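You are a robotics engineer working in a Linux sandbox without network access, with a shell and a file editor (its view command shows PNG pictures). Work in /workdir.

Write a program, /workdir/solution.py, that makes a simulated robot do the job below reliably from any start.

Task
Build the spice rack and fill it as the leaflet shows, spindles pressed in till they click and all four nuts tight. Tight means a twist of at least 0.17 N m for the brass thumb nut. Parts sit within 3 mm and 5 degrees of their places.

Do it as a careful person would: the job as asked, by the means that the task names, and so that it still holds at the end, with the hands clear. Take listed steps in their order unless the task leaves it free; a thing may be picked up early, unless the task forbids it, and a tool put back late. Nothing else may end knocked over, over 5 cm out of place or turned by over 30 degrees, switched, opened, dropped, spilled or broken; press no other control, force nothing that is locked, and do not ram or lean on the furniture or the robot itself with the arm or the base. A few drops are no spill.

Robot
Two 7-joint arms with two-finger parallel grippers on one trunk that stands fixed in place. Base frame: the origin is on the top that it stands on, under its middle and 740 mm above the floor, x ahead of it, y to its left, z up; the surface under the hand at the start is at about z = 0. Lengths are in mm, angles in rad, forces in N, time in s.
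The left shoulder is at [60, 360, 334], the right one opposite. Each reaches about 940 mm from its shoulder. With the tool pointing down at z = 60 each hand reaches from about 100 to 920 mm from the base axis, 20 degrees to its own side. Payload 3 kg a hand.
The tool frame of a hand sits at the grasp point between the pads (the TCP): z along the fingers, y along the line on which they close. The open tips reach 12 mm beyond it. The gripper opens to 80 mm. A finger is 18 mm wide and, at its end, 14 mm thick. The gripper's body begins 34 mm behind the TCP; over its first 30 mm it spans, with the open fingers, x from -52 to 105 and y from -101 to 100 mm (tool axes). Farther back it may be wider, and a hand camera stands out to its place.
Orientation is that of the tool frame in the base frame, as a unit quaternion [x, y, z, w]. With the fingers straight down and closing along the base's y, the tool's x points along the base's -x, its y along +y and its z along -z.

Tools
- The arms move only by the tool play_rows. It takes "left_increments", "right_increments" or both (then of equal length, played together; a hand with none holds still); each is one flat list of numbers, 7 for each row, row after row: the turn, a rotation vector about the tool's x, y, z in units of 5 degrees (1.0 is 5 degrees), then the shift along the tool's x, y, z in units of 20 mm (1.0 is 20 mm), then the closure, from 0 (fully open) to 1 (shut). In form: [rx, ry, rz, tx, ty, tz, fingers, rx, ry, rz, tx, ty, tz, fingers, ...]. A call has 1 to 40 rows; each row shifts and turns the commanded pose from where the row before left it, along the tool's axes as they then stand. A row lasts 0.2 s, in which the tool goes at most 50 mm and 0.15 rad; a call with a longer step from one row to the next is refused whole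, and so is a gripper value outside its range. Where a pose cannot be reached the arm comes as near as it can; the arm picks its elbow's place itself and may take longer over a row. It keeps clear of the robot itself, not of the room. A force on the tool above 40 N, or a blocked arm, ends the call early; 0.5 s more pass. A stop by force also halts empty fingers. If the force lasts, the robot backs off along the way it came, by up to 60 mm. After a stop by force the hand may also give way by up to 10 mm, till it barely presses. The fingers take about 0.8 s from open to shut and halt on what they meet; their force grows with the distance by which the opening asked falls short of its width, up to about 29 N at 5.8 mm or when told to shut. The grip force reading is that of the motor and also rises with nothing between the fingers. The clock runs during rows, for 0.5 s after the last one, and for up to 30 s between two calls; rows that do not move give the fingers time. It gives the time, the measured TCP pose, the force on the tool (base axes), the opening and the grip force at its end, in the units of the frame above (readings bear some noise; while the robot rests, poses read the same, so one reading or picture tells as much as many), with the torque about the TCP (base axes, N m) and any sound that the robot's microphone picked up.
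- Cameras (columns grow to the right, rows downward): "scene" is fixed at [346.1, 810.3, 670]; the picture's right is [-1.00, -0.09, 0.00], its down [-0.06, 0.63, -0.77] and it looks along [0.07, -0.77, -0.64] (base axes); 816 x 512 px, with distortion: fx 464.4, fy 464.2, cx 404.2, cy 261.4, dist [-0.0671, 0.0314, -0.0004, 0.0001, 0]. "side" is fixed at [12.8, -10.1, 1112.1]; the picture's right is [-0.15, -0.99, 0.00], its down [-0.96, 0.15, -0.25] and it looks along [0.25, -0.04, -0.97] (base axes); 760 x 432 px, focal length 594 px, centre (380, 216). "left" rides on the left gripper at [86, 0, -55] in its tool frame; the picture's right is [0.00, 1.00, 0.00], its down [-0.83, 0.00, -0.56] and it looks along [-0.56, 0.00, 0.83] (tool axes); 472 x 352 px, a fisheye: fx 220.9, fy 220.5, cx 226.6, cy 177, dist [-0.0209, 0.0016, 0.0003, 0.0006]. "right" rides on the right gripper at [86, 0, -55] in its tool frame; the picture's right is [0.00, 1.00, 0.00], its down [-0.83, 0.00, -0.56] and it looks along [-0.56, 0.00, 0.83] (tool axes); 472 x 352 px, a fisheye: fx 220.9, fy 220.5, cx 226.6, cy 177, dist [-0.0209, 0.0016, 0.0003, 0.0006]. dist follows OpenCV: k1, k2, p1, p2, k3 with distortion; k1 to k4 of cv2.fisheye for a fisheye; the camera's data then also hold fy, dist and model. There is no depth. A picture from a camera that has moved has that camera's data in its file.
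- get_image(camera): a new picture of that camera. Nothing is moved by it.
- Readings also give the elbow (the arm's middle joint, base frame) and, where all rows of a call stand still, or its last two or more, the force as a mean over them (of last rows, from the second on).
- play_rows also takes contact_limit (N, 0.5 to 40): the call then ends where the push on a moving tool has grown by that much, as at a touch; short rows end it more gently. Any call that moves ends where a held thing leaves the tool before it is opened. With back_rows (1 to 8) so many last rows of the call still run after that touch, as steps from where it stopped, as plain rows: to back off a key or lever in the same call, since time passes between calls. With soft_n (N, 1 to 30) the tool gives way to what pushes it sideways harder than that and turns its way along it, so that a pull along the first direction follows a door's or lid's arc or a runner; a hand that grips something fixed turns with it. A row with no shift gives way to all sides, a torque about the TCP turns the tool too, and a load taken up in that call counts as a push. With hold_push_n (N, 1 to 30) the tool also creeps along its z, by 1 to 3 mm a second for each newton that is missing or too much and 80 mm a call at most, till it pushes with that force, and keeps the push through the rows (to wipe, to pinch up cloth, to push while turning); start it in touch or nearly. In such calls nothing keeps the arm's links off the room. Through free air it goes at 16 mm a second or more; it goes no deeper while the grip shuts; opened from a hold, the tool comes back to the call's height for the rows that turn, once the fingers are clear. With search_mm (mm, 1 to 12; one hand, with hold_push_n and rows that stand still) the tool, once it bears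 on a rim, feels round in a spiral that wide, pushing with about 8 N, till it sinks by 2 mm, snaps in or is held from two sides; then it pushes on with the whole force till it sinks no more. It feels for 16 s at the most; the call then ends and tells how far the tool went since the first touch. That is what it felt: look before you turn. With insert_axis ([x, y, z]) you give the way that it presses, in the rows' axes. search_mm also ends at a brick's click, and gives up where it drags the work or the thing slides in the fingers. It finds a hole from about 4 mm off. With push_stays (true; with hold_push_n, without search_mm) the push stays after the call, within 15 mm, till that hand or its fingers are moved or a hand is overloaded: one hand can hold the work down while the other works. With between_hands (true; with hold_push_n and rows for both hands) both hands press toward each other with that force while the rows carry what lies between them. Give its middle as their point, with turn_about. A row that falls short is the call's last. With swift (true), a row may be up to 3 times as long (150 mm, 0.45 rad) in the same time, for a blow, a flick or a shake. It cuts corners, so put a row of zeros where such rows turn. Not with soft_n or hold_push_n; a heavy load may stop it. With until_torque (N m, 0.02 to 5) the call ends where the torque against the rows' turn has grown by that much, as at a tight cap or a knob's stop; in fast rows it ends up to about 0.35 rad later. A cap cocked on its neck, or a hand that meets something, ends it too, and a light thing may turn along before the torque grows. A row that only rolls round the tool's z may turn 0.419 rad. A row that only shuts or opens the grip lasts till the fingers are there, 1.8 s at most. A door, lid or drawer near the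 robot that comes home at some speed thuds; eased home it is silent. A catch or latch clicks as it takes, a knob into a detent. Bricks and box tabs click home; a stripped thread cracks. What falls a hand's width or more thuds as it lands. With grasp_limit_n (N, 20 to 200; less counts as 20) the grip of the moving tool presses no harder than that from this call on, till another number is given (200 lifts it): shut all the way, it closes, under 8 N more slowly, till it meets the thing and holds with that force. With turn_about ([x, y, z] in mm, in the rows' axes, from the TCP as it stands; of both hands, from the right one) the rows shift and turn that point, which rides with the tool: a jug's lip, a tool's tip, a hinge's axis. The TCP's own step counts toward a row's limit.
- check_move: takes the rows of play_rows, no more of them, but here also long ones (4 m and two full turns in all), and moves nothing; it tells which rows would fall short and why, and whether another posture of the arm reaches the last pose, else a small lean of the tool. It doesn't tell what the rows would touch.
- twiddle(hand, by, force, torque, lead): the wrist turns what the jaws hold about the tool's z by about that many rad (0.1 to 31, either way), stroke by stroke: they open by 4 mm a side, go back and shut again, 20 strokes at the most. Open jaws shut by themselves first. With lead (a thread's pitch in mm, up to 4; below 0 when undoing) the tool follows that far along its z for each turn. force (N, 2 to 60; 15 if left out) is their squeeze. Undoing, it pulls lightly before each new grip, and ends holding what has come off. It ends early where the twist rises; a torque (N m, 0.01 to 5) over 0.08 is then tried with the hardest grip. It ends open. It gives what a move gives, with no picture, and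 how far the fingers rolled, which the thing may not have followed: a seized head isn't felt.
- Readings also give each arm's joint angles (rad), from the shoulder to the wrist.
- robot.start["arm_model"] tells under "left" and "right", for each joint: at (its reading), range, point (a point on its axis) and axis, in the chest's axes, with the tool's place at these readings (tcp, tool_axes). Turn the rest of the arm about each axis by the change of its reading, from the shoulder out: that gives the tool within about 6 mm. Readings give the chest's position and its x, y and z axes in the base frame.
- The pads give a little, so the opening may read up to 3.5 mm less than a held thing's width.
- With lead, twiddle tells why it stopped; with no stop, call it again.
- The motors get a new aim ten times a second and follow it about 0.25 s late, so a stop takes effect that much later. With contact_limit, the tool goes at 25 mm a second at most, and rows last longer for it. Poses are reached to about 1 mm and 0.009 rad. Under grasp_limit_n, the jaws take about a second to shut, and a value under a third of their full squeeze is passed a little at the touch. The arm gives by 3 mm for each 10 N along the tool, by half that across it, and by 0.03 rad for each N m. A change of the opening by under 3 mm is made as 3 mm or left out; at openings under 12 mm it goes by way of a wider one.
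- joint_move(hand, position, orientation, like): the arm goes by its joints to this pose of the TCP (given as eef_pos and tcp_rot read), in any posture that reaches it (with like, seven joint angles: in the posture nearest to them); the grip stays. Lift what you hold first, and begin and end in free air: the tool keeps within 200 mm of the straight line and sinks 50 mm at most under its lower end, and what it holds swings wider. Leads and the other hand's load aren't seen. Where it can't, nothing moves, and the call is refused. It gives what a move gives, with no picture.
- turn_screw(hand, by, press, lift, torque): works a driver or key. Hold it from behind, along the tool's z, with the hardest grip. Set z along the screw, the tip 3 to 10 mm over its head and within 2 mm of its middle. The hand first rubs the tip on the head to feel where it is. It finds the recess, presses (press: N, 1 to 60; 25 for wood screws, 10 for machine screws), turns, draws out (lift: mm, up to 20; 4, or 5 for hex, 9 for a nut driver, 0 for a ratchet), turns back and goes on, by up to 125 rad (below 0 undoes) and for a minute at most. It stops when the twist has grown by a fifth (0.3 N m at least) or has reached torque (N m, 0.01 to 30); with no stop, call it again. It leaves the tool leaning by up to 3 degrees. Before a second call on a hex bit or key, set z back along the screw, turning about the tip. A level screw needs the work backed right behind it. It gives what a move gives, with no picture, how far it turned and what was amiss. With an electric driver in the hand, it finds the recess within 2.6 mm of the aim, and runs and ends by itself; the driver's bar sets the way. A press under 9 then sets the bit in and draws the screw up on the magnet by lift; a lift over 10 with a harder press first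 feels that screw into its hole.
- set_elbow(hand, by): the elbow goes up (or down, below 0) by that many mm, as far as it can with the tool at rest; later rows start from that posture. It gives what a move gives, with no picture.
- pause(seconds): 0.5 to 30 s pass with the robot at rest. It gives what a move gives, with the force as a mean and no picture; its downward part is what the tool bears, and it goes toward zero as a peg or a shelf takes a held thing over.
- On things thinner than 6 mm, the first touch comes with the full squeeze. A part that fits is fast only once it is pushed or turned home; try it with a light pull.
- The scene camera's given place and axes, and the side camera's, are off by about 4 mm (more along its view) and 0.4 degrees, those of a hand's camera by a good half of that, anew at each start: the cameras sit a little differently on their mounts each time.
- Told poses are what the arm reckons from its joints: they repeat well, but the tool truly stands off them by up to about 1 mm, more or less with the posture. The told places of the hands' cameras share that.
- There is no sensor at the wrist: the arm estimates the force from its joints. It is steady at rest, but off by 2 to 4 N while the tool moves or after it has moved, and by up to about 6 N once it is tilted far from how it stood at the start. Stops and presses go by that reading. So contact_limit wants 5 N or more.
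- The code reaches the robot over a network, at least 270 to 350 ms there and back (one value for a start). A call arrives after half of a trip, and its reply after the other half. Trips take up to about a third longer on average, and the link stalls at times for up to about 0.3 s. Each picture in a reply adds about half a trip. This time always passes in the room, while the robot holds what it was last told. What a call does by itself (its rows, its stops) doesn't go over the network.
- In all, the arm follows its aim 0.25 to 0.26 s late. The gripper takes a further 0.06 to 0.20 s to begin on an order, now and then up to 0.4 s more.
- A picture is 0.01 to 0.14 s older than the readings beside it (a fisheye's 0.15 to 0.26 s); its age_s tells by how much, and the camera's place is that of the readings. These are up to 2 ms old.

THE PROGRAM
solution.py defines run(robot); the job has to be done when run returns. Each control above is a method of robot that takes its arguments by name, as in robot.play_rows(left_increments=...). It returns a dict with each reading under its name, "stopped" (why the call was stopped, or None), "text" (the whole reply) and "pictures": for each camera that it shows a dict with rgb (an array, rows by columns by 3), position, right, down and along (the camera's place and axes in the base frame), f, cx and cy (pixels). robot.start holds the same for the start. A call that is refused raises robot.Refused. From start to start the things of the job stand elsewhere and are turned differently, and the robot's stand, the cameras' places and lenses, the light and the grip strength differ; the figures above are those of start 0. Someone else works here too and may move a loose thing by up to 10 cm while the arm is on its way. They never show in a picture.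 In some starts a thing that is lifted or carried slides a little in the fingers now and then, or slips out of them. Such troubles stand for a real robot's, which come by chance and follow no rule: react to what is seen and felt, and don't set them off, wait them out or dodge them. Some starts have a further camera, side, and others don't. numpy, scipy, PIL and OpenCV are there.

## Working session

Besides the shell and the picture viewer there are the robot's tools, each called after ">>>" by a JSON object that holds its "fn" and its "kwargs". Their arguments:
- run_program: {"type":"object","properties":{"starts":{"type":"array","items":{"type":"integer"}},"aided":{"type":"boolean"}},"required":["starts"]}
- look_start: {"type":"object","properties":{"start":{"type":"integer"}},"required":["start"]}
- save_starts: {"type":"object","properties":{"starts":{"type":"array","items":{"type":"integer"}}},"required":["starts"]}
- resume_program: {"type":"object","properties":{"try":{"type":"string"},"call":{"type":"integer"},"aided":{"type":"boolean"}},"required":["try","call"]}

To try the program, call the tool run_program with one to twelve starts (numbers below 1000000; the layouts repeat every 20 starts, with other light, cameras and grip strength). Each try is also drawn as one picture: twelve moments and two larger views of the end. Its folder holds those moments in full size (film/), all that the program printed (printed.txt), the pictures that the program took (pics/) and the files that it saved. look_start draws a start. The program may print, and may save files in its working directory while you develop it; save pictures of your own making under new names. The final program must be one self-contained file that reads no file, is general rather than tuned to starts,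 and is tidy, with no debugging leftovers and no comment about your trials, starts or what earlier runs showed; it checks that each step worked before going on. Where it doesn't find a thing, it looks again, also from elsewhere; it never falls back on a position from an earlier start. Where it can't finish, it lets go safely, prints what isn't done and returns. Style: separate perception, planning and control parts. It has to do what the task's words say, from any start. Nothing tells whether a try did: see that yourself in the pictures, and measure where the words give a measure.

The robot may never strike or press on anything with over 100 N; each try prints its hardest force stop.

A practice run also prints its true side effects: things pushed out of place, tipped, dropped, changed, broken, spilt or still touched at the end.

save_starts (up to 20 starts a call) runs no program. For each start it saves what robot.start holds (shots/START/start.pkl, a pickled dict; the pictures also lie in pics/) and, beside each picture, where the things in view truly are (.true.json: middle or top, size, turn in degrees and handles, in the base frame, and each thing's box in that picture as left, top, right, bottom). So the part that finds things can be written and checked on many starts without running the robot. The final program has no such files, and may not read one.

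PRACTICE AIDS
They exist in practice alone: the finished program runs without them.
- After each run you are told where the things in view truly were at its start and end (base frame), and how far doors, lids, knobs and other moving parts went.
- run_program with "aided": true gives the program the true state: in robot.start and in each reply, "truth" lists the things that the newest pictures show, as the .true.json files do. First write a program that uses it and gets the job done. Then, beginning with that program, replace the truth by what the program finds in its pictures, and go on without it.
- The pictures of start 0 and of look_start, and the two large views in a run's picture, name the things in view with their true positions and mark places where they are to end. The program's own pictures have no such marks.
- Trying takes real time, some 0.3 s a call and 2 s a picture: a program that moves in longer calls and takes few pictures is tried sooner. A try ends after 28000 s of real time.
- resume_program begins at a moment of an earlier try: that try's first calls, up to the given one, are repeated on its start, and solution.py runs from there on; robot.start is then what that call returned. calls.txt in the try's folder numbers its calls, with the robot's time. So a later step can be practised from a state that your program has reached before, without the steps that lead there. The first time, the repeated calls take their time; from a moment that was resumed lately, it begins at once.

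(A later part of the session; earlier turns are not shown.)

```bash
cd /workdir; cat src/f_grasps.py
```

```text
# ======================================================================================================
# Planning: grasps and transfers
# ======================================================================================================

DOWN = turn(y=np.pi)
CEILING = 108.0
TABLE_HALF_WIDTH = 420.0
TILTS = (0.0, 0.12, 0.24, 0.36, 0.48, 0.62, 0.76, 0.9, 1.1, 1.3, 1.5)


def raised(frame, height):
    return shift(z=height) @ frame


def tips_below(tilt):
    """How far the fingertips reach below the TCP of a hand that tilts about the line on which its jaws close."""
    return 12 * np.cos(tilt) + 9 * np.abs(np.sin(tilt))


def height_span(solids):
    heights = [solid.frame[2, 3] + side * solid.extent[2] for solid in solids for side in (1, -1)]
    return min(heights), max(heights)


def spins(count):
    return [turn(z=2 * np.pi * i / count) for i in range(count)]


def flips(height):
    return spins(2) + [spin @ shift(z=height) @ turn(x=np.pi) for spin in spins(2)]


def lying_grasps(radius, height, lower_height):
    """Grasps that take a round part where it lies: most of them can stand it up, the others only move it."""
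    choices = [(height, tilt, 2 + abs(tilt - 0.8)) for tilt in TILTS[5:]]
    choices += [(lower_height, tilt, 3.5) for tilt in (1.57, 1.95, 2.3)]
    grasps = []
    for z, tilt, cost in choices:
        offset = max(1.5 + tips_below(np.pi / 2 - tilt) - radius, 0)
        grasps += [(side * offset, z + offset / np.tan(tilt), side * tilt, cost) for side in (1, -1)]
    return grasps


class Hold:
    """How a kind of part is held: the TCP's height on it, the jaws' reading, and the freedom that is left.

    `turns` are the motions that leave the part as it is, and `offsets` maps places along the part to how
    unwelcome they are. The hand may tilt about the line on which its jaws close. `further` lists grasps
    of last resort, each as offset, height, tilt and cost. Jaws that come down askew by one of the `skews`
    swing the part into line as they close. All of it refers to the part in the stance.
    """

    def __init__(self, height, width, turns, offsets, most_tilt, yaws=(0.0,), skews=(0.0,), spare=18.0, further=(),
                 stance=np.eye(4)):
        self.width, self.wide, self.loose = width, width + spare, width + min(spare - 5, 22)
        self.turns = np.array(turns)
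        tilts = sorted({sign * tilt for tilt in TILTS for sign in (1, -1) if tilt <= most_tilt})
        choices = [(x, max(height, 1.5 + tips_below(t)), t, cost + 2.5 * abs(t))
                   for x, cost in offsets.items() for t in tilts]
        choices = list(itertools.product(choices + list(further), yaws, skews))
        self.costs = np.array([cost + abs(skew) for (*_, cost), _, skew in choices])
        self.approaches, self.grasps = (
            inverse(stance) @ [on_table(x, 0, yaw + share * skew, z) @ DOWN @ turn(y=t)
                               for (x, z, t, _), yaw, skew in choices]
            for share in (1, 0))


ACROSS = (np.pi / 2, -np.pi / 2)
NUT_BY_THE_TIPS = [(4, 16, 0.9, 3.5), (4, 18.5, 0.95, 4), (3, 21.2, 1.0, 4.5), (6, 21.2, 1.0, 5.5)]
NUT_BY_ITS_FOOT = [(-2.5, 0.5, 0.8 - np.pi, 3)]
RAIL_OFFSETS = {0: 0, -25: 0.5, 25: 0.5, -50: 1.2, 50: 1.2, -85: 3.0, 85: 3.0, -110: 5.0, 110: 5.0}
RAIL_HOLD = Hold(13.5, 19.3, spins(2), RAIL_OFFSETS, 0.9)
HOLDS = {
    'shelf': Hold(24.5, 12.5, spins(1), {0: 0}, 0.24, yaws=ACROSS, spare=27),
    'back board': Hold(50, 8.6, flips(60), {-28: 0, 0: 0.4, 28: 0.6, -55: 0.6, 55: 1.0, -85: 2.0, 85: 2.0}, 1.1),
    'spindle': Hold(54, 12.8, spins(24), {0: 0}, 0.9, further=lying_grasps(6.5, 48, 24)),
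    'end board': Hold(44, 21.6, flips(50), {0: 0, -16: 0.5, 16: 0.5, -37: 3.0, 37: 3.0}, 1.3),
    'grooved rail': RAIL_HOLD,
    'bored rail': RAIL_HOLD,
    'nut': Hold(NUT_HEIGHT, 20.6, spins(24), {0: 0}, 0.9,
                further=lying_grasps(10.5, 8, 7) + NUT_BY_THE_TIPS + NUT_BY_ITS_FOOT),
    **{jar: Hold(85, 43.5, spins(24), {0: 0}, 0.48, further=lying_grasps(22, 85, 25)) for jar in JARS},
}
FLAT_HOLDS = {
    'back board': Hold(13.5, 59.6, flips(60), {0: 0, -20: 0.5, 20: 0.5}, 0.9, stance=STANCES['back board'][FLAT]),
    'end board': Hold(16.5, 49.6, flips(50), {-28: 0, 28: 0, 0: 1.0}, 0.9, stance=STANCES['end board'][FLAT]),
}
SKEW_HOLD = Hold(44, 21.6, flips(50), {0: 3, -25: 3.5, 25: 3.5}, 0.76, skews=(0.4, -0.4, 0.75, -0.75), spare=42)
LYING_HOLDS = {
    'spindle': [Hold(6.5, 51, spins(2), {0: 3}, 0.62, yaws=ACROSS, spare=28.5, stance=STANCES['spindle'][ON_END]),
                Hold(6.5, 12.8, spins(2), {0: 3, -20: 3.5, 20: 3.5}, 0.62, yaws=(0, np.pi),
                     skews=(0.35, -0.35, 0.7, -0.7), spare=32, stance=STANCES['spindle'][ON_END])],
    'back board': [Hold(13.5, 59.6, flips(60), {-50: 3, 50: 3, -75: 4, 75: 4, -100: 5, 100: 5}, 0.76,
                        stance=STANCES['back board'][FLAT])],
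    'end board': [Hold(16.5, 49.6, flips(50), {0: 3, -35: 3.5, 35: 3.5}, 0.76, skews=(0, 0.4, -0.4), spare=30,
                       stance=STANCES['end board'][FLAT])],
    'nut': [Hold(10.5, 16.6, spins(2), {0: 3}, 0.76, yaws=ACROSS, stance=STANCES['nut'][ON_END])],
    **{jar: [Hold(30, 43.5, spins(2), {0: 3, -30: 3.5, 30: 3.5}, 0.76, yaws=(0, np.pi), skews=(0, 0.3, -0.3, 0.6, -0.6),
                  spare=36, stance=STANCES[jar][ON_END])] for jar in JARS},
}
UNSTEADY = ('back board', 'spindle')


def hold_for(thing):
    return FLAT_HOLDS[thing.kind] if thing.kind in BOARDS and thing.stance == FLAT else HOLDS[thing.kind]


def rough_holds(thing):
    """Holds that only serve to get a thing out of a tight place."""
    if thing.stance == UPRIGHT:
        return [SKEW_HOLD] if thing.kind == 'end board' else []
    return LYING_HOLDS.get(thing.kind, [])


class Seat:
    """Where a kind of part belongs on the shelf.

    `entry` tells how far above that it meets what it goes into, and `resting` how far above that it
    comes to rest before it is pressed or turned home.
    """

    def __init__(self, kind, place, entry, resting=0.0):
        self.kind, self.place, self.entry, self.resting = kind, place, entry, resting


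def seats_of(jar_order):
    """The leaflet's steps, in their order."""
    return [Seat('back board', shift(0, STUD_Y, 12), 6),
            *(Seat('spindle', shift(x, -STUD_Y, 8), 10, 1.5) for x in SPINDLE_X),
            *(Seat('end board', on_table(x, 0, np.pi / 2, SHELF_TOP), 71) for x in (STUD_X, -STUD_X)),
            Seat('grooved rail', shift(0, STUD_Y, 68), 21), Seat('bored rail', shift(0, -STUD_Y, 68), 21),
            *(Seat('nut', shift(x * STUD_X, y * STUD_Y, 78), 11, 6) for x, y in ((1, 1), (-1, -1), (1, -1), (-1, 1))),
            *(Seat(f'{colour} jar', shift(x, 0, 10), 8) for colour, x in zip(jar_order, POCKET_X))]


class Stop:
    """One end of a transfer: the part's pose, and the arm's postures above it and at it."""

    def __init__(self, cost, frame=None, postures=None):
        self.cost, self.frame, self.postures = cost, frame, postures


def stops_at(space, frames, grasps, opening, lifts, near=None):
    """For each grasp, the easiest way down to a part in any of the poses, by the first of the lifts if it may be."""
    hand = hand_spheres(opening)
    tools = frames @ grasps[:, None]
    tilts = np.arccos(np.clip(-tools[..., 2, 2], -1, 1))
    costs = 6 * shortfall(tools[..., 2, 3] - tips_below(tilts), -1, 1.4) + 2 * ramp(tilts, 0.9, 1.5)
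    costs[(np.abs(tools[..., 2, 1]) > 0.1) | (tilts > 1.55)] = np.inf
    sound = np.isfinite(costs)
    if sound.any():
        costs[sound] += 2 * shortfall(space.hand_gaps(tools[sound], hand), 1.4, 8)
    postures, strains = np.zeros(costs.shape + (2, 7)), np.full(costs.shape, np.inf)
    for lift, extra in zip(lifts, (0.0, 1.0)):
        wanted = np.isfinite(costs) & (strains.min(1, keepdims=True) > 2 * extra)
        if wanted.any():
            found, strain = space.reach(np.stack([raised(tools[wanted], lift), tools[wanted]], 1), hand)
            better = strain + extra < strains[wanted]
            postures[wanted] = np.where(better[:, None, None], found, postures[wanted])
            strains[wanted] = np.minimum(strain + extra, strains[wanted])
    costs += strains
    order = costs if near is None else costs + 0.25 * posture_distance(postures[:, :, 0], near)
    return [Stop(costs[i, j], frames[j], postures[i, j]) for i, j in enumerate(order.argmin(1))]


class Transfer:
    """One arm takes a thing by one of a hold's grasps to a goal: its seat, or for now a spot on the table."""

    def __init__(self, arm, thing, hold, index, start, end, goal, seat):
        self.arm, self.thing, self.hold, self.goal, self.seat = arm, thing, hold, goal, seat
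        self.approach, self.grasp = hold.approaches[index], hold.grasps[index]
        self.start, self.end, self.cost = start, end, hold.costs[index] + start.cost + end.cost


def bother_of_moving(thing):
    return 0.8 + thing.shape[0].half[0] / 70


def can_twirl(grasp):
    return tilt_of(DOWN @ grasp) < 0.11


def cheapest(options):
    options = [option for option in options if option is not None and np.isfinite(option.cost)]
    return min(options, key=lambda option: option.cost, default=None)


class Planner:
    """Chooses arms, grasps and places to put things by, from what is believed about the table."""

    def __init__(self, arms, bench):
        self.arms, self.bench = arms, bench

    def space(self, arm, *without, alone=False):
        return Space(arm.chain, arm.other.chain, self.bench.solids(*without), None if alone else arm.other.body())

    def stops(self, arm, thing, hold, frame, grasps, opening, seat=None, without=(), near=None):
        """The ways down to a thing, if it stood at the frame."""
        space = self.space(arm, thing, *without, alone=True)
        solids = [solid.moved(frame) for solid in thing.shape]
        space.things += solids[thing.kind == 'shelf':]
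        bottom, top = height_span(solids)
        least_lift = max(seat.entry + 14 if seat else 0, (top - bottom) / 2 + 25 if top > 93 and not seat else 0, 36)
        full_lift = CEILING - bottom
        found = stops_at(space, frame @ hold.turns, grasps, opening, (max(full_lift, least_lift), least_lift), near)
        if seat and seat.kind == 'nut':
            for stop, grasp in zip(found, grasps):
                stop.cost += self._twirling(space, stop, grasp) if np.isfinite(stop.cost) else 0
        return found

    @staticmethod
    def _twirling(space, stop, grasp):
        """The strain of turning the hand all round over a stud; a hand that leans has to come again for that."""
        if not can_twirl(grasp):
            return 4.0 if tilt_of(DOWN @ grasp) > 0.55 else np.inf
        postures = np.tile(stop.postures[1], (16, 1))
        postures[:, 6] = np.linspace(space.chain.low[6], space.chain.high[6], 16)
        of_hand, _, spare = space.gaps(postures, hand_spheres(36))
        return float(shortfall(of_hand.min(), 1.0, 1.5) + 2.5 * shortfall(spare.min(), 6, 40))

    def transfer(self, things, goal, seat=None, without=(), hold=None):
        """The easiest way for one arm to bring one of the things straight to the goal."""
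        hold, best = hold or hold_for(things[0]), None
        on_stud = seat and seat.kind == 'nut' and things[0].seat is seat
        for low, high in ((-1, 0.0),) if on_stud else ((-1, 0.65), (0.65, 1.7), (1.7, np.inf)):
            chosen = np.flatnonzero((hold.costs > low) & (hold.costs <= high))
            for arm in self.arms:
                if not len(chosen) or best and best.cost < low + 0.6:
                    continue
                ends = self.stops(arm, things[0], hold, goal, hold.grasps[chosen], hold.loose, seat, without)
                bound = best.cost if best else np.inf
                usable = [(i, end) for i, end in zip(chosen, ends) if hold.costs[i] + end.cost < bound]
                for thing in things if usable else ():
                    approaches = hold.approaches[[i for i, _ in usable]]
                    starts = self.stops(arm, thing, hold, thing.frame, approaches, hold.wide, thing.seat, without)
                    best = cheapest([best] + [Transfer(arm, thing, hold, i, start, end, goal, seat)
                                              for (i, end), start in zip(usable, starts)])
        return best

    def _table_poses(self, thing, bearing):
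        """Footings for a thing on the table before the robot, the spheres that it fills there, and how unhandy each is.

        A toppled part is best laid with its top towards a shoulder, and with room there for a leaning hand.
        """
        top = bearing[:3, 2] * (1, 1, 0)
        spheres = thing.bulk.moved(bearing).spheres(25)
        if not is_upright(bearing):
            yaws = np.arange(-4, 4) * np.pi / 4
            hand = [(*(85 * top + side * np.cross(top, (0, 0, 70)))[:2], 85, 18) for side in (-1, 0, 1)]
            spheres = np.vstack([spheres, hand])
        else:
            yaws = [0.0] if thing.shape[0].is_round else yaw_of(thing.frame) + np.arange(-6, 6) * np.pi / 12
        frames = np.array([on_table(x, y, yaw) for yaw in yaws
                           for x in range(160, 560, 20) for y in range(-400, 401, 20)])
        centres = carry_each(frames, spheres[:, :3])
        ways = np.array([arm.chain.shoulder[:2] - frames[:, :2, 3] for arm in self.arms])
        reach = np.linalg.norm(ways, axis=-1)
        costs = ((np.maximum(330 - reach, 0) + np.maximum(reach - 640, 0)).sum(0) / 100
                 + np.linalg.norm(frames[:, :2, 3] - (330, 0), axis=1) / 700
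                 - 0.8 * ((unit(ways) * (frames[:, :2, :3] @ top)).sum(-1) * ramp(reach, 300, 450)).max(0))
        kept = (np.abs(centres[..., 1]) + spheres[:, 3]).max(1) < TABLE_HALF_WIDTH
        return frames[kept], (centres[kept], spheres[:, 3]), costs[kept]

    @staticmethod
    def _best_apart(frames, costs, count):
        best = []
        while len(best) < count and np.isfinite(costs.min()):
            best.append(frames[costs.argmin()])
            alike = frames[:, :2, 0] @ best[-1][:2, 0] > 0.8
            costs[alike & (np.linalg.norm(frames[:, :2, 3] - best[-1][:2, 3], axis=1) < 70)] = np.inf
        return best

    def free_spots(self, thing, bearing, count, shun=()):
        """Poses for a thing with a bearing on the open table, the roomiest and handiest first."""
        frames, spheres, costs = self._table_poses(thing, bearing)
        costs += 2 * shortfall(gap_to_solids(*spheres, self.bench.surroundings(thing) + list(shun)), 22, 110)
        return [frame @ bearing for frame in self._best_apart(frames, costs, count)]

    def spots_for_load(self, arm, stance=None):
        """Where an arm can set down what it holds, the easiest first.

        Unless a stance is asked for, a spindle is best laid down and all else stood up.
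        """
        thing = arm.load
        spots = [] if arm.taken_from is None else [(4.0, arm.taken_from)]
        for index, bearing in enumerate(STANCES[thing.kind]):
< truncated lines 289-338 >
            first = second and second.cost < bound - 1.5 and self.transfer(things, spot)
            if first and first.cost + second.cost + 1.5 < bound:
                best, bound = first, first.cost + second.cost + 1.5
                if max(second.start.cost, first.end.cost) < easy:
                    break
        return best

    def clearing(self, things, goals, seat=None, shun=()):
        """A transfer that takes a loose thing out of the way, so that one of the things gets to one of the goals."""
        places = [thing.frame for thing in things] + goals[:1]
        distances = {other: min(other.solids()[0].distance(place[:3, 3]) for place in places)
                     for other in self.bench.loose()}
        ways = [(goals[0], seat, None)]
        ways += [(goal, None, hold) for goal in goals[1:] for hold in [None, *rough_holds(things[0])]]
        for other in sorted(distances, key=distances.get):
            if other not in things and distances[other] < 240:
                if any(self.transfer(things, goal, its_seat, [other], hold) for goal, its_seat, hold in ways):
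                    radius = max(distances[other] + 50, 130)
                    kept_free = [cylinder(radius, (0, 50), None, *place[:2, 3]) for place in places]
                    best = self.aside(other, [*shun, *kept_free])
                    if best:
                        return best
        return None

    def righting(self, thing, seat):
        """A transfer that gets a toppled part a step nearer to its seat.

        A flat board is first stood on its end. A nut that is upside down is let go on its rim, and falls on its side.
        """
        bearing = np.eye(4)
        if thing.support:
            return self.aside(thing)
        if thing.kind in BOARDS and thing.stance == FLAT:
            bearing = STANCES[thing.kind][ON_END]
        elif thing.stance == UPSIDE_DOWN:
            bearing = NUT_ON_ITS_RIM
        if is_upright(bearing) and thing.kind in ('nut', *UNSTEADY):
            goals = [self.bench.shelf.frame @ seat.place]
            direct = self.transfer([thing], goals[0], seat)
        else:
            goals, seat = self.free_spots(thing, bearing, 2), None
            direct = self.aside(thing, bearing=bearing, holds=[hold_for(thing)])
        if not goals or direct and max(direct.start.cost, direct.end.cost) < 3:
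            return direct
        return (self.eased(self.relay([thing], goals[0], seat, direct.cost if direct else np.inf) or direct, [thing])
                or self.clearing([thing], goals[:1] + self.free_spots(thing, thing.bearing, 2), seat))

    def next_transfer(self, seat):
        """What to do next so that the seat gets its part.

        What lies on the shelf has to go first, even if the back board has to come out again for that.
        """
        board, = self.bench.of('back board')
        for thing in self.bench.things:
            if thing.support is self.bench.shelf and thing.stance != UPRIGHT:
                return self.aside(thing) or (self.aside(board) if board.support is thing.support else None)
        things = [thing for thing in self.bench.of(seat.kind) if not thing.fitted and not thing.missing]
        things = [thing for thing in things if thing.support is self.bench.shelf] or things
        for thing in [thing for thing in things if thing.stance != UPRIGHT]:
            things.remove(thing)
            transfer = self.righting(thing, seat)
            if transfer:
                return transfer
        if not things:
            return None
        goal = self.bench.shelf.frame @ seat.place
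        direct = self.transfer(things, goal, seat)
        if direct and direct.cost < 3 or things[0].seat is seat or seat.kind in UNSTEADY:
            return direct or self.clearing(things, [goal], seat)
        return (self.eased(self.relay(things, goal, seat, direct.cost if direct else np.inf) or direct, things)
                or self.clearing(things, [goal] + self.free_spots(things[0], np.eye(4), 2), seat))

    def effort(self, seat, frame):
        """How hard a seat would be to work at on a shelf at the frame, with no loose part in the way."""
        shelf, things, hold = self.bench.shelf, self.bench.of(seat.kind), HOLDS[seat.kind]
        without = self.bench.loose() + [thing for thing in self.bench.things if thing.seat is seat]
        place, shelf.place = shelf.place, frame
        if seat.kind in UNSTEADY:
            transfer = self.transfer(things, frame @ seat.place, seat, without)
            cost = transfer.cost if transfer else np.inf
        else:
            easy = hold.costs < 0.7
            cost = min(stop.cost + extra for arm in self.arms for extra, stop in zip(hold.costs[easy], self.stops(
                arm, Thing(seat.kind), hold, frame @ seat.place, hold.grasps[easy], hold.loose, seat, without)))
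        shelf.place = place
        return cost

    def hardship(self, frame, seats, bound):
        """How hard the rack would be to build on a shelf at the frame; infinite once that passes the bound."""
        total = 0.0
        for seat in seats[11:7:-1] + seats[5::-1]:
            total += max(self.effort(seat, frame) - 1.5, 0)
            if total >= bound:
                return np.inf
        return total

    def hardest_nuts_first(self, seats):
        """The seats in an order that allows for the rack's wandering while the nuts are turned."""
        nuts = [seat for seat in seats if seat.kind == 'nut']
        nuts.sort(key=lambda seat: self.effort(seat, self.bench.shelf.frame))
        return [nuts.pop() if seat.kind == 'nut' else seat for seat in seats]

    def slide(self, seats):
        """A hold on a rail and a step to slide the rack by, if the nut that is due is hard to turn where it stands."""
        shelf = self.bench.shelf
        effort = self.effort(seats[0], shelf.frame) if seats[0].kind == 'nut' else 0
        if effort < 4:
            return None
        steps = [shift(*spin[:2, 0] * length) for length in (30, 60) for spin in spins(8)]
        steps = [step for step in steps if self.has_room(shelf, step @ shelf.frame)
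                 and self.effort(seats[0], step @ shelf.frame) < effort - 2]
        transfer = cheapest(self.transfer([rail], rail.frame) for rail in self.bench.things if 'rail' in rail.kind)
        if not steps or not transfer:
            return None
        totals = [sum(min(self.effort(seat, step @ shelf.frame), 10) for seat in seats) for step in steps]
        return transfer, steps[np.argmin(totals)]

    def better_site(self, seats):
        """Where the shelf has to go for the hands to get at it, or None if it may stay."""
        shelf, best = self.bench.shelf, None
        bound = self.hardship(shelf.frame, seats, np.inf) - 4
        note(f'hardship {bound + 4:.1f}', 2)
        for site in self.sites(8) if bound > 0 else ():
            bother = sum(map(bother_of_moving, self.in_the_way(site)))
            if bother < bound and self.transfer([shelf], site, without=self.bench.loose()):
                hardship = bother + self.hardship(site, seats, bound - bother)
                note(f'  site {np.round(site[:2, 3])} {np.degrees(yaw_of(site)):.0f} {bother:.1f} {hardship:.1f}', 3)
                if hardship < bound:
                    best, bound = site, hardship - 1
        return best

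    def towards_site(self, site):
        """What to do next so that the shelf gets to the site."""
        shelf = self.bench.shelf
        shun = [shelf.shape[0].grown(15).moved(site)]
        for thing in self.in_the_way(site):
            return (self.aside(thing, shun)
                    or self.clearing([thing], self.free_spots(thing, thing.bearing, 2, shun), shun=shun))
        return self.transfer([shelf], site) or self.clearing([shelf], [site], shun=shun)

    def hemmed_in(self, seats):
        """A transfer that takes a part away from where the growing rack would shut it in."""
        bench = self.bench
        loose = bench.loose()
        for thing in loose:
            if bench.shelf.solids()[0].distance(thing.frame[:3, 3]) < 140:
                hold = hold_for(thing)
                earlier = seats[:[seat.kind for seat in seats].index(thing.kind)]
                rack = [Thing(seat.kind, seat.place, bench.shelf) for seat in earlier]
                bench.things += rack
                later = min(stop.cost + extra for arm in self.arms for extra, stop in zip(
                    hold.costs, self.stops(arm, thing, hold, thing.frame, hold.grasps, hold.wide, None, loose)))
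                del bench.things[-len(rack):]
                if later > 3.5:
                    best = self.aside(thing)
                    if best and best.cost < later - 1:
                        return best
        return None


# ======================================================================================================
# Planning: travel and places to look from
# ======================================================================================================

UNSEEN = [box((-100, 800), 2000, (0, 130)), box((440, 800), 2000, (0, 270))]
LOOKOUTS = [(170, 50), (400, 90), (400, 330), (350, 560), (130, 650)]
FURTHER_LOOKOUTS = [(280, -40), (470, 200), (280, 220), (300, 430), (480, 470), (240, 660), (0, 620)]
LOOKOUT_HEIGHT = 420.0


class Navigator:
    """Finds routes for the arms, and postures from which to look."""

    def __init__(self, bench):
        self.bench, self.random = bench, np.random.default_rng(0)

    def space(self, arm):
        unseen = UNSEEN if self.bench.leaflet.missing else []
        return Space(arm.chain, arm.other.chain, self.bench.solids() + unseen, arm.other.body())

    def route(self, arm, goal):
        """Keeps above the height of all parts and well clear of everything, as far as there is a way to."""
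        high, hand = self.space(arm), arm.hand()
        lowest = (arm.chain.spheres([arm.posture, goal], hand)[1][..., 2] - hand[:, 3]).min()
        if lowest > CEILING - 18:
            high.things.append(box((-200, 800), 2000, (0, CEILING - 25)))
        for space, margins in ((high, (25, 30, 15)), (self.space(arm), (20, 25, 8)), (self.space(arm), (12, 16, 2))):
            route = space.route(arm.posture, goal, hand, margins, self.random)
            if route:
                return route
        return None

    def step_clear(self, arm):
        """A pose beside the tool's that takes its load farther from the robot's base, if there is need and a way."""
        space, hand = self.space(arm), arm.hand()
        load = np.concatenate([solid.spheres() for solid in arm.held()])
        tools = np.array([shift(*length * spin[:2, 0]) @ arm.aim for length in (0, 30) for spin in spins(12)][11:])
        rooms = gap_to_solids(carry_each(tools, load[:, :3]), load[:, 3], self.bench.fixed)
        usable = (rooms[0] < 30) & (rooms > rooms[0] + 10)
        for height in (0, 70):
            postures, reached = arm.chain.solve(raised(tools, height), np.tile(arm.posture, (len(tools), 1)))
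            usable &= reached & np.isfinite(space.strain(postures, hand))
            usable &= space.hand_gaps(raised(tools, height), hand) > 8
        return tools[np.where(usable, rooms, 0).argmax()] if usable.any() else None

    def ways_aside(self, arm, postures, hand):
        """Postures for the other arm that leave room for these, the best first; none if there is room."""
        def room(spheres):
            return min(gap_to_spheres(*spheres_of, spheres[None, :, :3], spheres[:, 3]).min(), 130)

        other = arm.other
        spheres_of = np.concatenate(arm.chain.spheres(postures, hand), 1), np.append(arm.chain.body[:, 3], hand[:, 3])
        rests = resting_postures(other.chain)
        rooms = np.array([room(other.chain.filled(rest, other.hand())) for rest in rests])
        if other.tool[2, 3] > 380 and room(other.body()) > rooms.max() - 8:
            return []
        return rests[np.argsort(4 * np.arange(len(rests)) - rooms)]

    def lookouts(self):
        """Two rounds of spots to look from; the second differs each time."""
        return LOOKOUTS, FURTHER_LOOKOUTS + self.random.uniform(-35, 35, np.shape(FURTHER_LOOKOUTS))

    def lookout(self, arm, x, y):
        """A posture that has the camera look straight down from high above a spot, or None."""
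        heading = np.arctan2(y - arm.chain.shoulder[1], x - arm.chain.shoulder[0])
        turns = np.array([0, 0.8, -0.8])
        tools = [[on_table(x, y, heading + np.pi / 2 + angle, LOOKOUT_HEIGHT) @ turn(x=np.pi) @ inverse(arm.lens.seat)]
                 for angle in turns]
        postures, strains = self.space(arm).reach(tools, arm.hand())
        best = (strains + np.abs(turns)).argmin()
        return postures[best, 0] if np.isfinite(strains[best]) else None

    def _ease(self, space, postures, hand):
        return space.strain(postures, hand) + 2 * shortfall(space.gaps(postures, hand)[0], 10, 20)

    def round_of(self, arm, frame):
        """Four postures above a thing that differ only by the wrist's turn."""
        space, hand, chain = self.space(arm), arm.hand(), arm.chain
        space.other = None
        heading = np.arctan2(*(frame[:2, 3] - chain.shoulder[:2])[::-1])
        choices = np.array(list(itertools.product((0, 70, -70), (0, 70, -70), (0, 0.3, -0.3, 0.55))))
        tools = [[on_table(*frame[:2, 3], heading, 160 + 60 * abs(tilt)) @ shift(x, y) @ DOWN @ turn(y=tilt)]
                 for x, y, tilt in choices]
        postures, strains = space.reach(tools, hand)
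        rounds = np.repeat(postures, 4, 1)
        rounds[..., 6] = (chain.low[6] + chain.high[6]) / 2 + np.array([-2.2, -0.75, 0.75, 2.2])
        costs = (strains + self._ease(space, rounds.reshape(-1, 7), hand).reshape(-1, 4).max(1)
                 + np.abs(choices) @ (0.01, 0.01, 2))
        return rounds[costs.argmin()] if np.isfinite(costs.min()) else []

    def side_view(self, arm, posture, target):
        """A posture near the given one from which the camera sees a point from another side, or None."""
        space, chain = self.space(arm), arm.chain
        choices = np.array(list(itertools.product((1.57, -1.57, 1.05, -1.05, 2.1, -2.1), (0, 60))))
        tools = np.array([raised(chain.forward(posture)[0], height) @ turn(z=angle) for angle, height in choices])
        seeds = posture + np.outer(choices[:, 0], np.eye(7)[6]) * chain.roll_sense
        postures, reached = chain.solve(tools, np.clip(seeds, chain.low, chain.high))
        eyes = (tools @ arm.lens.seat)[:, :3, 3]
        hidden = [nearest_hit(eye, unit(target - eye)[None], space.things)[0] < np.linalg.norm(target - eye) - 30
                  for eye in eyes]
        costs = (self._ease(space, postures, arm.hand()) + np.abs(np.abs(choices[:, 0]) - 1.57) + choices[:, 1] / 200
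                 + 0.15 * posture_distance(postures, arm.posture) + 1.5 * np.array(hidden))
        costs[~reached] = np.inf
        return postures[costs.argmin()] if np.isfinite(costs.min()) else None
```

```bash
cd /workdir; sed -n 285,342p src/f_grasps.py
```

```text
        """
        thing = arm.load
        spots = [] if arm.taken_from is None else [(4.0, arm.taken_from)]
        for index, bearing in enumerate(STANCES[thing.kind]):
            unwelcome = 3.0 * ((index == UPRIGHT) == (thing.kind == 'spindle') if stance is None else index != stance)
            spots += [(unwelcome + 0.15 * rank, spot) for rank, spot in enumerate(self.free_spots(thing, bearing, 12))]
        costs = [cost + self.stops(arm, thing, arm.hold, spot, inverse(thing.place)[None], arm.hold.loose)[0].cost
                 for cost, spot in spots]
        return [spots[i][1] for i in np.argsort(costs) if np.isfinite(costs[i])]

    def has_room(self, thing, frame):
        spheres = thing.bulk.moved(frame).spheres(25)
        return gap_to_solids(spheres[None, :, :3], spheres[:, 3], self.bench.surroundings(thing))[0] > 5

    def sites(self, count):
        """Poses for the shelf that leave a hand room to turn over each stud, even if parts have to make way."""
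        bench = self.bench
        frames, spheres, costs = self._table_poses(bench.shelf, np.eye(4))
        studs = carry_each(frames, np.array([(x, y, 130) for x in (-STUD_X, STUD_X) for y in (-STUD_Y, STUD_Y)]))
        costs += (2 * shortfall(gap_to_solids(studs, 145.0, bench.fixed + bench.leaflet.solids()), 0, 70)
                  + shortfall(gap_to_solids(*spheres, bench.solids(bench.shelf, *bench.loose())), 25, 90))
        for thing in bench.loose():
            costs += bother_of_moving(thing) * (1 - 0.9 * ramp(gap_to_solids(*spheres, thing.solids()), 22, 23))
        return self._best_apart(frames, costs, count)

    def in_the_way(self, site):
        """The loose parts that stand on a site for the shelf."""
        spheres = self.bench.shelf.shape[0].moved(site).spheres(25)
        return [thing for thing in self.bench.loose()
                if gap_to_solids(spheres[None, :, :3], spheres[:, 3], thing.solids()) < 17]

    def aside(self, thing, shun=(), bearing=None, holds=None):
        """A transfer of a loose thing to a free spot, with the bearing that it has unless another is given."""
        spots, options = self.free_spots(thing, thing.bearing if bearing is None else bearing, 6, shun), []
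        for hold in [hold_for(thing), *rough_holds(thing)] if holds is None else holds:
            for spot in spots:
                options.append(self.transfer([thing], spot, hold=hold))
                if options[-1] and options[-1].end.cost < 1.5:
                    break
            if any(option and option.cost < 5 for option in options):
                break
        return cheapest(options)

    def eased(self, transfer, things):
        """The transfer, unless it is hard to begin and a rough hold gets one of the things clear more easily."""
        if transfer and transfer.start.cost < 3:
            return transfer
        return cheapest([transfer] + [self.aside(thing, holds=rough_holds(thing)) for thing in things])

    def relay(self, things, goal, seat, bound):
        """A first leg to a free spot from where a second leads to the goal, if the two cost less than the bound."""
        best, (count, easy) = None, (6, 1.5) if things[0].stance == UPRIGHT else (25, 2.5)
        for spot in self.free_spots(things[0], things[0].bearing, count):
            second = self.transfer([Thing(things[0].kind, spot)], goal, seat, things)
            first = second and second.cost < bound - 1.5 and self.transfer(things, spot)
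            if first and first.cost + second.cost + 1.5 < bound:
                best, bound = first, first.cost + second.cost + 1.5
                if max(second.start.cost, first.end.cost) < easy:
```

```bash
cd /workdir; cat src/h_job.py
```

```text
# ======================================================================================================
# The job
# ======================================================================================================

ATTEMPTS, MOST_LEEWAY = 7, 12.0
PECKS = [shift(*radius * spin[:2, 0]) for radius, count in ((2.3, 6), (4.2, 11)) for spin in spins(count)]
RUN_DOWN_TORQUE, FINAL_TORQUES, THREAD_LEAD = 0.12, (0.26, 0.22, 0.2), 1.0


class Changed(Setback):
    """The table or the load is not as the plan took it to be."""
    weight = 0.4


class Lost(Setback):
    """A look over the whole table did not show a thing."""
    weight = 2.5


class OnEdge(Changed):
    """A rail had to be pushed over, which may also slide it."""
    weight = 2.5


class Blocked(Setback):
    """The load cannot be set down where it was meant to go."""


@contextmanager
def blaming(arm, stop):
    """Makes later plans shun the stop's posture if the moves there go wrong."""
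    try:
        yield
    except Changed:
        raise
    except Setback as setback:
        arm.chain.failed += [stop.postures[1]] * (3 if isinstance(setback, Refusal) else 1)
        raise


class Job:
    """Carries out the leaflet's steps and checks each of them."""

    def __init__(self, robot):
        readings = dict(robot.start)
        self.arms = left, right = [Arm(robot, name, readings) for name in ('left', 'right')]
        left.other, right.other = right, left
        self.bench = Bench(POLE + left.chain.stand + right.chain.stand)
        self.planner, self.navigator = Planner(self.arms, self.bench), Navigator(self.bench)
        self.seats, self.misfits, self.berth = seats_of(COLOURS), 0, None

    # Getting about and looking

    def go(self, arm, posture):
        if np.abs(arm.posture - posture).max() > 0.01:
            route = self.navigator.route(arm, posture)
            if route is None:
                raise Setback(f'the {arm.name} arm finds no way')
            arm.follow(route)

    def make_way(self, arm, postures):
        for rest in self.navigator.ways_aside(arm, postures, arm.hand()):
            route = self.navigator.route(arm.other, rest)
            if route is not None:
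                return arm.other.follow(route)

    def view_from(self, arm, posture):
        """The view from a posture, in a list that is empty if the arm cannot get there."""
        route = None if posture is None else self.navigator.route(arm, posture)
        if route is None:
            return []
        arm.follow(route)
        return [arm.look()]

    def look_round(self, arm, stop, point):
        """Looks at a point from the side, and then from above the stop, where the arm stays."""
        views = self.view_from(arm, self.navigator.side_view(arm, stop.postures[0], point))
        self.go(arm, stop.postures[0])
        return views + [arm.look()]

    def views_all_round(self, arm, thing):
        postures = self.navigator.round_of(arm, thing.frame)
        if len(postures):
            self.make_way(arm, postures)
        return [view for posture in postures for view in self.view_from(arm, posture)]

    def survey(self, wanted):
        """Looks over the table from above, and from further places as long as a wanted thing is missing."""
        views = []
        for spots in self.navigator.lookouts():
            for arm in self.arms:
                side = np.sign(arm.chain.shoulder[1])
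                self.make_way(arm, [resting_postures(arm.chain)[5]])
                for x, y in spots:
                    views += self.view_from(arm, self.navigator.lookout(arm, x, side * y))
            self.bench.take_stock(views, wanted)
            if not any(thing.missing for thing in wanted):
                return views
        self.search_supports([thing for thing in wanted if thing.missing and thing.kind == 'spindle'])
        if any(thing.missing for thing in wanted):
            raise Lost('not found: ' + ', '.join(thing.kind for thing in wanted if thing.missing))
        return views

    def search_supports(self, spindles):
        """Looks closely at the shelf and the holder for spindles that are not on the table."""
        views_of = {}
        for support in (self.bench.shelf, self.bench.holder) if spindles else ():
            views = [view for arm in self.arms for view in self.views_all_round(arm, support)]
            if views:
                self.relocate(views, support)
                views_of[support] = views
        for spindle in spindles:
            self.bench.spot_on_supports(spindle, views_of)

    def get_bearings(self):
        """Finds everything, and learns from the shelf how each hand's camera truly sits."""
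        bench = self.bench
        for arm in self.arms:
            arm.line(raised(arm.tool, max(LOOKOUT_HEIGHT - arm.tool[2, 3], 0)), 45)
        views = self.survey(bench.landmarks)
        close = []
        for arm in self.arms[::-1]:
            own = self.views_all_round(arm, bench.shelf)
            if len(own) > 2:
                self.relocate(own, bench.shelf)
                bench.calibrate(own)
                if not arm.lens.is_calibrated:
                    raise Changed('the outline of the shelf was not made out')
            close += own
        bench.refine(bench.loose(), views)
        bench.take_stock(views, bench.things)
        if bench.missing():
            views += self.survey(bench.things)
        bench.tell_apart(close or views, views)
        self.seats = seats_of(bench.jar_order)
        return True

    def relocate(self, views, target, point=None):
        """Brings the bench up to date from the views; nothing that they should show may be gone."""
        for thing in self.bench.follow_up(views, target, point):
            raise Changed(f'the {thing.kind} is not where it was')

    def confirm(self, arm, planned, tool, opening, thing):
        """Makes sure that a pose of the tool, as the last look has it, is still near the plan and free."""
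        distance, angle = apart(planned, tool)
        gap = self.planner.space(arm, thing).hand_gaps(tool[None], hand_spheres(opening))[0]
        if distance > 15 or angle > 0.15 or gap < 0.5:
            raise Changed('the way down is not as planned')

    # Taking up and setting down

    def approach(self, transfer):
        """Lowers the open jaws round a thing, after a look at how it stands; gives the pose that they were to take."""
        arm, thing, stop, hold = transfer.arm, transfer.thing, transfer.start, transfer.hold
        self.make_way(arm, [*stop.postures, *transfer.end.postures])
        if abs(arm.opening - hold.wide) > 3:
            arm.open_to(hold.wide)
        planned = stop.frame @ transfer.approach
        views = self.look_round(arm, stop, planned[:3, 3])
        self.relocate(views, thing.root, planned[:3, 3])
        self.bench.examine(thing, views)
        tool = min(thing.frame @ hold.turns @ transfer.approach, key=lambda variant: apart(variant, planned)[1])
        self.confirm(arm, planned, tool, hold.wide, thing)
        arm.line(raised(tool, arm.aim[2, 3] - tool[2, 3]))
        touched = arm.line(tool, 10, contact_limit=12)
        if touched and apart(tool, arm.tool)[0] > (3 if thing.stance == UPRIGHT else 18):
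            self.bench.not_there(thing)
            raise Setback(f'the fingers met something above the {thing.kind}')
        lies_low = thing.kind == 'spindle' and thing.stance != UPRIGHT
        if touched or lies_low and arm.line(raised(tool, -5), 1.2, contact_limit=6):
            arm.line(raised(arm.tool, 0.5))
        return tool

    def take(self, transfer):
        arm, thing = transfer.arm, transfer.thing
        tool = self.approach(transfer)
        self.grip(transfer)
        miss = inverse(arm.tool) @ tool
        thing.fallen |= bool(arm.tool[2, 3] > tool[2, 3] + 4)
        note(f'  grip {arm.opening:.1f} miss {np.round(miss[:3, 3], 1)}', 3)
        self.berth = (thing.support, thing.place, thing.seat)
        arm.hold, arm.taken_from = transfer.hold, None if thing.support else thing.place
        self.bench.things.remove(thing)
        uncentred = shift(miss[0, 3], 0, miss[2, 3]) @ turn(y=rotation_vector(miss[:3, :3])[1])
        thing.place = uncentred @ inverse(transfer.grasp)
        thing.support, thing.seat, thing.fitted, arm.load = None, None, False, thing
        arm.line(raised(arm.aim, 20), 6)
        clear = None if arm.taken_from is None else self.navigator.step_clear(arm)
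        if clear is not None:
            note(f'  sidestep {np.round((clear - arm.aim)[:2, 3])}', 2)
            arm.line(clear, 8)
        self.rise(arm, transfer.start)

    def grip(self, transfer):
        """Closes the jaws. They may catch a toppled part askew, which then still counts as fallen."""
        arm, thing, hold = transfer.arm, transfer.thing, transfer.hold
        arm.open_to(0)
        if 'rail' in thing.kind and thing.support is None and abs(arm.opening - 10) < 2.5:
            self.tip_over(transfer)
            raise OnEdge(f'the {thing.kind} stood on its edge')
        widest = hold.width + 3 if thing.stance == UPRIGHT else hold.wide - 4
        if not hold.width - 3 < arm.opening < widest:
            note(f'  grip {arm.opening:.1f}', 3)
            self.bench.not_there(thing)
            raise Setback(f'the jaws did not close on the {thing.kind}')
        thing.fallen = arm.opening > hold.width + 3 or thing.stance != UPRIGHT and thing.support is not None

    def tip_over(self, transfer):
        """Lets go of a rail that stands on its edge, and pushes it over by its top so that its groove faces down."""
        arm, rail, stop, tool = transfer.arm, transfer.thing, transfer.start, transfer.arm.tool
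        arm.open_to(transfer.hold.wide)
        self.rise(arm, stop)
        way = self.bench.groove_way(rail, self.look_round(arm, stop, tool[:3, 3]))
        beside = raised(pose(-23 * way) @ tool, 16.5 + tips_below(tilt_of(DOWN @ tool)) - tool[2, 3])
        self.confirm(arm, beside, beside, 0, rail)
        arm.open_to(0)
        arm.line(raised(beside, arm.aim[2, 3] - beside[2, 3]))
        if not arm.line(beside, 10, contact_limit=8):
            arm.line(raised(pose(21 * way) @ beside, 3), 3, contact_limit=12)
            rail.place = pose(15 * way) @ rail.place
        self.rise(arm, stop)

    def check_grip(self, arm):
        """Gives up a load that has left the jaws."""
        if arm.load and arm.opening < arm.hold.width - 5:
            thing, arm.load = arm.load, None
            self.bench.let_fall(thing, arm.tool @ thing.place, *self.berth)
            raise Changed(f'the {thing.kind} slipped out of the jaws')

    def measure_load(self, arm, views):
        """Sees whether the held part has slid or swung in the jaws."""
        place = self.bench.place_in_hand(arm.load, views)
        if place is not None:
            arm.load.place = place
            for view in views:
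                view.load = arm.held()

    def bring(self, arm, goal, seat=None):
        """Carries the load over its goal and looks; gives the stop there and the pose that the part is to take."""
        thing, bench, opening = arm.load, self.bench, arm.hold.loose
        grasp = inverse(thing.place)
        stop = self.planner.stops(arm, thing, arm.hold, goal, grasp[None], opening, seat, near=arm.posture)[0]
        if not np.isfinite(stop.cost):
            raise Blocked(f'the {thing.kind} cannot be set down as it is held')
        variant = inverse(bench.shelf.frame) @ stop.frame if seat else None
        point = raised(stop.frame, seat.entry if seat else 0)[:3, 3]
        with blaming(arm, stop):
            self.make_way(arm, stop.postures)
            views = self.look_round(arm, stop, point)
        self.check_grip(arm)
        self.measure_load(arm, views)
        self.relocate(views, bench.shelf if seat else None, point)
        frame = bench.shelf.frame @ variant if seat else stop.frame
        self.confirm(arm, stop.frame @ grasp, frame @ inverse(thing.place), opening, thing)
        return stop, frame

    def lower(self, arm, frame, entry):
        """Lets the load down till it bears on something."""
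        tool = frame @ inverse(arm.load.place)
        arm.line(raised(tool, arm.aim[2, 3] - tool[2, 3]))
        if not arm.line(raised(tool, entry + 10), 10, contact_limit=12):
            way = np.concatenate([np.arange(entry + 6, 7, -5), np.arange(6, -4.5, -2)])
            arm.play([raised(tool, height) for height in way], contact_limit=8)
        self.check_grip(arm)
        note(f'  down {np.round((inverse(frame) @ arm.tool @ arm.load.place)[:3, 3], 1)}', 3)

    @staticmethod
    def height(arm, frame):
        """How far above the frame the load stands."""
        return (arm.tool @ arm.load.place)[2, 3] - frame[2, 3]

    def let_go(self, arm, place, support=None, seat=None):
        thing, arm.load = arm.load, None
        thing.place, thing.support, thing.seat = place, support, seat
        self.bench.things.append(thing)
        arm.aim = raised(arm.tool, 0.5)
        arm.open_to(arm.hold.loose)
        return thing

    def rise(self, arm, stop):
        arm.line(raised(arm.aim, max(arm.chain.forward(stop.postures[0])[0, 2, 3] - arm.aim[2, 3], 5)), 20)
        self.check_grip(arm)

    def put_by(self, arm, spot):
        """Sets the load down on the table."""
        stop, frame = self.bring(arm, spot)
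        if not self.planner.has_room(arm.load, frame):
            raise Blocked('the spot on the table is taken')
        with blaming(arm, stop):
            self.lower(arm, frame, 0)
        if self.height(arm, frame) > (30 if arm.load.fallen else 12):
            self.rise(arm, stop)
            raise Blocked('the spot on the table is not free')
        thing = self.let_go(arm, spot)
        thing.place = thing.footing @ thing.bearing
        self.rise(arm, stop)

    def unload(self, arm, stance=None):
        """Puts the load down on any free spot."""
        for spot in self.planner.spots_for_load(arm, stance):
            with suppress(Blocked):
                return self.put_by(arm, spot)
        raise Setback(f'there is no place for the {arm.load.kind}')

    # Building

    def insert(self, arm, seat):
        """Puts the load into its seat and makes it fast; a part that will not go in is put by, to be taken anew."""
        shelf = self.bench.shelf
        stop, frame = self.bring(arm, shelf.frame @ seat.place, seat)
        self.berth = (shelf, raised(seat.place, seat.resting), seat)
        with blaming(arm, stop):
            arm.sounds.clear()
            self.lower(arm, frame, seat.entry)
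            went_in = self.click_home(arm, frame, seat) if seat.kind == 'spindle' else self.settle(arm, frame, seat)
        if not went_in:
            self.misfits += 1
            arm.load.fallen = True
            arm.chain.failed.append(stop.postures[1])
            gave_way = self.height(arm, frame) < seat.entry - 6
            self.rise(arm, stop)
            if seat.kind not in UNSTEADY or gave_way or self.misfits % 3 == 0:
                self.unload(arm)
            raise Setback(f'the {seat.kind} did not go in')
        grasp = inverse(arm.load.place)
        thing = self.let_go(arm, self.berth[1], shelf, seat)
        if seat.kind != 'nut' or can_twirl(grasp):
            self.make_fast(arm, thing, stop)
        self.rise(arm, stop)

    def push_down(self, arm, frame, enough):
        if self.height(arm, frame) > enough:
            arm.line(raised(arm.aim, -self.height(arm, frame) - 3), 2, contact_limit=9)
            note(f'  pressed {np.round((inverse(frame) @ arm.tool @ arm.load.place)[:3, 3], 1)}', 2)
        self.check_grip(arm)

    def settle(self, arm, frame, seat):
        """Feels for the way in wherever the load rests on a rim; tells whether it has come down on its seat."""
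        before, enough = np.inf, seat.resting + 1.3
        self.push_down(arm, frame, enough)
        while enough < self.height(arm, frame) < before - 1.5:
            before = self.height(arm, frame)
            arm.feel_in(10, min(4 + 2 * self.misfits, 9))
            note(f'  felt {np.round((inverse(frame) @ arm.tool @ arm.load.place)[:3, 3], 1)}', 2)
            self.push_down(arm, frame, enough)
        return -3.5 < self.height(arm, frame) - seat.resting < 2.4

    def find_hole(self, arm, frame, entry):
        """Sets a peg down at one spot after another round about its hole; tells whether it dropped in."""
        rim = entry
        for step in PECKS:
            self.push_down(arm, frame, rim - 3)
            if self.height(arm, frame) < rim - 3:
                return True
            rim = min(rim, self.height(arm, frame))
            arm.line(raised(arm.aim, 8))
            self.lower(arm, step @ frame, entry)
        return self.height(arm, frame) < rim - 3

    def click_home(self, arm, frame, seat):
        """Presses a spindle into its hole; tells whether it clicked."""
        for force in (25, 34) if self.find_hole(arm, frame, seat.entry) else ():
            if not arm.heard_click():
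                arm.line(raised(arm.aim, -self.height(arm, frame) - 12), 2, contact_limit=force)
                note(f'  pushed {self.height(arm, frame):.1f}', 3)
        return arm.heard_click()

    def run_down(self, arm, nut):
        """Turns the nut between the jaws till it bears on the rail, with the hand following it down."""
        middle, stopped = arm.tool[:2, 3], ''
        for _ in range(4):
            left = nut.place[2, 3] - nut.seat.place[2, 3]
            by = min(2 * np.pi * left / THREAD_LEAD + 6, 16.0)
            stopped, angle = arm.twiddle(by, RUN_DOWN_TORQUE, lead=THREAD_LEAD)
            nut.place = raised(nut.place, -min(angle / (2 * np.pi) * THREAD_LEAD, left))
            note(f'  nut {angle:.1f} {np.round(arm.tool[:3, 3] - (*middle, nut.frame[2, 3] + NUT_HEIGHT), 1)}', 3)
            across = np.zeros(2) if stopped else np.clip(middle - arm.tool[:2, 3], -3, 3)
            arm.line(shift(*across, nut.frame[2, 3] + NUT_HEIGHT - arm.tool[2, 3]) @ arm.aim)
            if stopped:
                break
        if 'twist' not in stopped or nut.place[2, 3] > nut.seat.place[2, 3] + 2:
            raise Setback('the nut did not run down')

    @staticmethod
    def tighten(arm):
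        """Tightens the nut between the jaws with as high a torque as the pads will carry."""
        for torque in FINAL_TORQUES:
            stopped, _ = arm.twiddle(0.45, torque, force=60.0)
            if 'twist' in stopped:
                return
            if stopped:
                break
            arm.open_to(36)
            arm.quarter_roll()
        raise Setback('the nut did not come tight')

    def make_fast(self, arm, thing, stop):
        """Finishes a step whose part is in its seat, between the jaws."""
        if thing.kind == 'nut':
            with blaming(arm, stop):
                self.run_down(arm, thing)
                self.tighten(arm)
        thing.place, thing.fitted = thing.seat.place, True

    def carry_out(self, transfer):
        note(f'{transfer.thing.kind} by {transfer.arm.name} cost {transfer.cost:.1f} stance {transfer.thing.stance} tilt {tilt_of(DOWN @ transfer.start.frame @ transfer.grasp):.1f}>{tilt_of(DOWN @ transfer.end.frame @ transfer.grasp):.1f} x {transfer.grasp[0, 3]:.0f}' + ('' if transfer.seat else f' to {np.round(transfer.end.frame[:2, 3])}'), 2)
        arm, thing = transfer.arm, transfer.thing
        if thing.kind == 'nut' and thing.seat and thing.seat is transfer.seat:
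            with blaming(arm, transfer.start):
                self.approach(transfer)
                self.grip(transfer)
            self.make_fast(arm, thing, transfer.start)
            return self.rise(arm, transfer.start)
        stance = thing.stance
        with blaming(arm, transfer.start):
            self.take(transfer)
        if thing.fallen and stance != UPRIGHT:
            self.unload(arm, stance)
        elif transfer.seat:
            self.insert(arm, transfer.seat)
        else:
            self.put_by(arm, transfer.goal)

    # The order of the work

    def persist(self, step):
        """Repeats a step, getting clear after each setback, till it says that it is done."""
        setbacks = 0
        for _ in range(4 * ATTEMPTS):
            try:
                if step():
                    return
            except Setback as setback:
                note(f'SETBACK {setback}', 1)
                setbacks += setback.weight
                if setbacks >= ATTEMPTS:
                    raise
                self.get_clear()
        raise Setback('too many moves were needed')

    def get_clear(self):
        """Opens jaws that hold nothing, and lifts both hands above the parts."""
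        for arm in self.arms:
            with suppress(Setback):
                self.check_grip(arm)
            with suppress(Setback):
                arm.aim = arm.tool
                if not arm.load and arm.closure > 0.95:
                    arm.open_to(max(arm.opening + 14, 30))
                hand = arm.hand()
                lowest = (carry(arm.tool, hand[:, :3])[:, 2] - hand[:, 3]).min()
                if lowest < CEILING - 15:
                    arm.line(raised(arm.aim, CEILING - lowest), 15)

    def regroup(self):
        """Empties the hands and finds what has gone astray."""
        for arm in self.arms:
            if arm.load:
                self.unload(arm)
        if self.bench.missing():
            self.survey(self.bench.things)

    def move_shelf(self, site):
        self.regroup()
        transfer = self.planner.towards_site(site)
        if transfer:
            self.carry_out(transfer)
        return transfer is None or transfer.thing is self.bench.shelf

    def free_parts(self):
        self.regroup()
        transfer = self.planner.hemmed_in(self.seats)
        if transfer:
            self.carry_out(transfer)
        return transfer is None

    def slide_rack(self, transfer, step):
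        """Slides the rack over the table by one of its rails."""
        arm, shelf = transfer.arm, self.bench.shelf
        note(f'slide by {arm.name} {np.round(step[:2, 3])}', 2)
        with blaming(arm, transfer.start):
            self.approach(transfer)
            self.grip(transfer)
            before = arm.tool
            arm.line(step @ arm.aim, 5, contact_limit=25)
        shelf.place = shift(*(arm.tool - before)[:2, 3]) @ shelf.place
        arm.open_to(transfer.hold.loose)
        self.rise(arm, transfer.start)

    def undone(self):
        """The seats that are not filled, in the leaflet's order."""
        filled = [thing.seat for thing in self.bench.things if thing.fitted]
        return [seat for seat in self.seats if seat not in filled]

    def fill(self, seat):
        """Makes a move towards filling the seat, if that is the step that is due; tells whether another is due now."""
        bearer = next((arm for arm in self.arms if arm.load and arm.load.kind == seat.kind), None)
        if seat not in self.undone()[:1]:
            return True
        if bearer:
            if self.bench.missing():
                self.survey(self.bench.things)
            try:
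                self.insert(bearer, seat)
            except Blocked:
                self.unload(bearer)
        else:
            self.regroup()
            slide = self.planner.slide(self.undone())
            if slide:
                self.slide_rack(*slide)
            transfer = self.planner.next_transfer(seat)
            if transfer is None:
                for arm in self.arms:
                    arm.chain.leeway = min(arm.chain.leeway + 3, MOST_LEEWAY)
                raise Setback(f'no hand gets the {seat.kind} to its place')
            self.carry_out(transfer)
        return False

    def do_step(self, seat):
        self.get_clear()
        self.misfits = 0
        for arm in self.arms:
            arm.chain.failed, arm.chain.leeway = [], 0.0
        self.persist(lambda: self.fill(seat))

    def work(self):
        self.persist(self.get_bearings)
        site = self.planner.better_site(self.seats)
        with suppress(Setback):
            if site is not None:
                self.persist(lambda: self.move_shelf(site))
            self.persist(self.free_parts)
        self.seats = self.planner.hardest_nuts_first(self.seats)
        for _ in range(len(self.seats) + ATTEMPTS):
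            if self.undone():
                self.do_step(self.undone()[0])

    def withdraw(self):
        """Puts down whatever is still held, and takes both hands away from the table."""
        for arm in 3 * self.arms:
            self.get_clear()
            with suppress(Setback):
                if arm.load:
                    self.unload(arm)
                self.go(arm, resting_postures(arm.chain)[0])


def run(robot):
    job = Job(robot)
    try:
        job.work()
    except Exception as trouble:
        note(__import__('traceback').format_exc(), 3)
        print(f'Stopped early: {trouble}.')
    finally:
        job.withdraw()
        undone = [seat.kind for seat in job.undone()]
        print('Not done: ' + ', '.join(undone) if undone else 'The rack is built and filled.')
```

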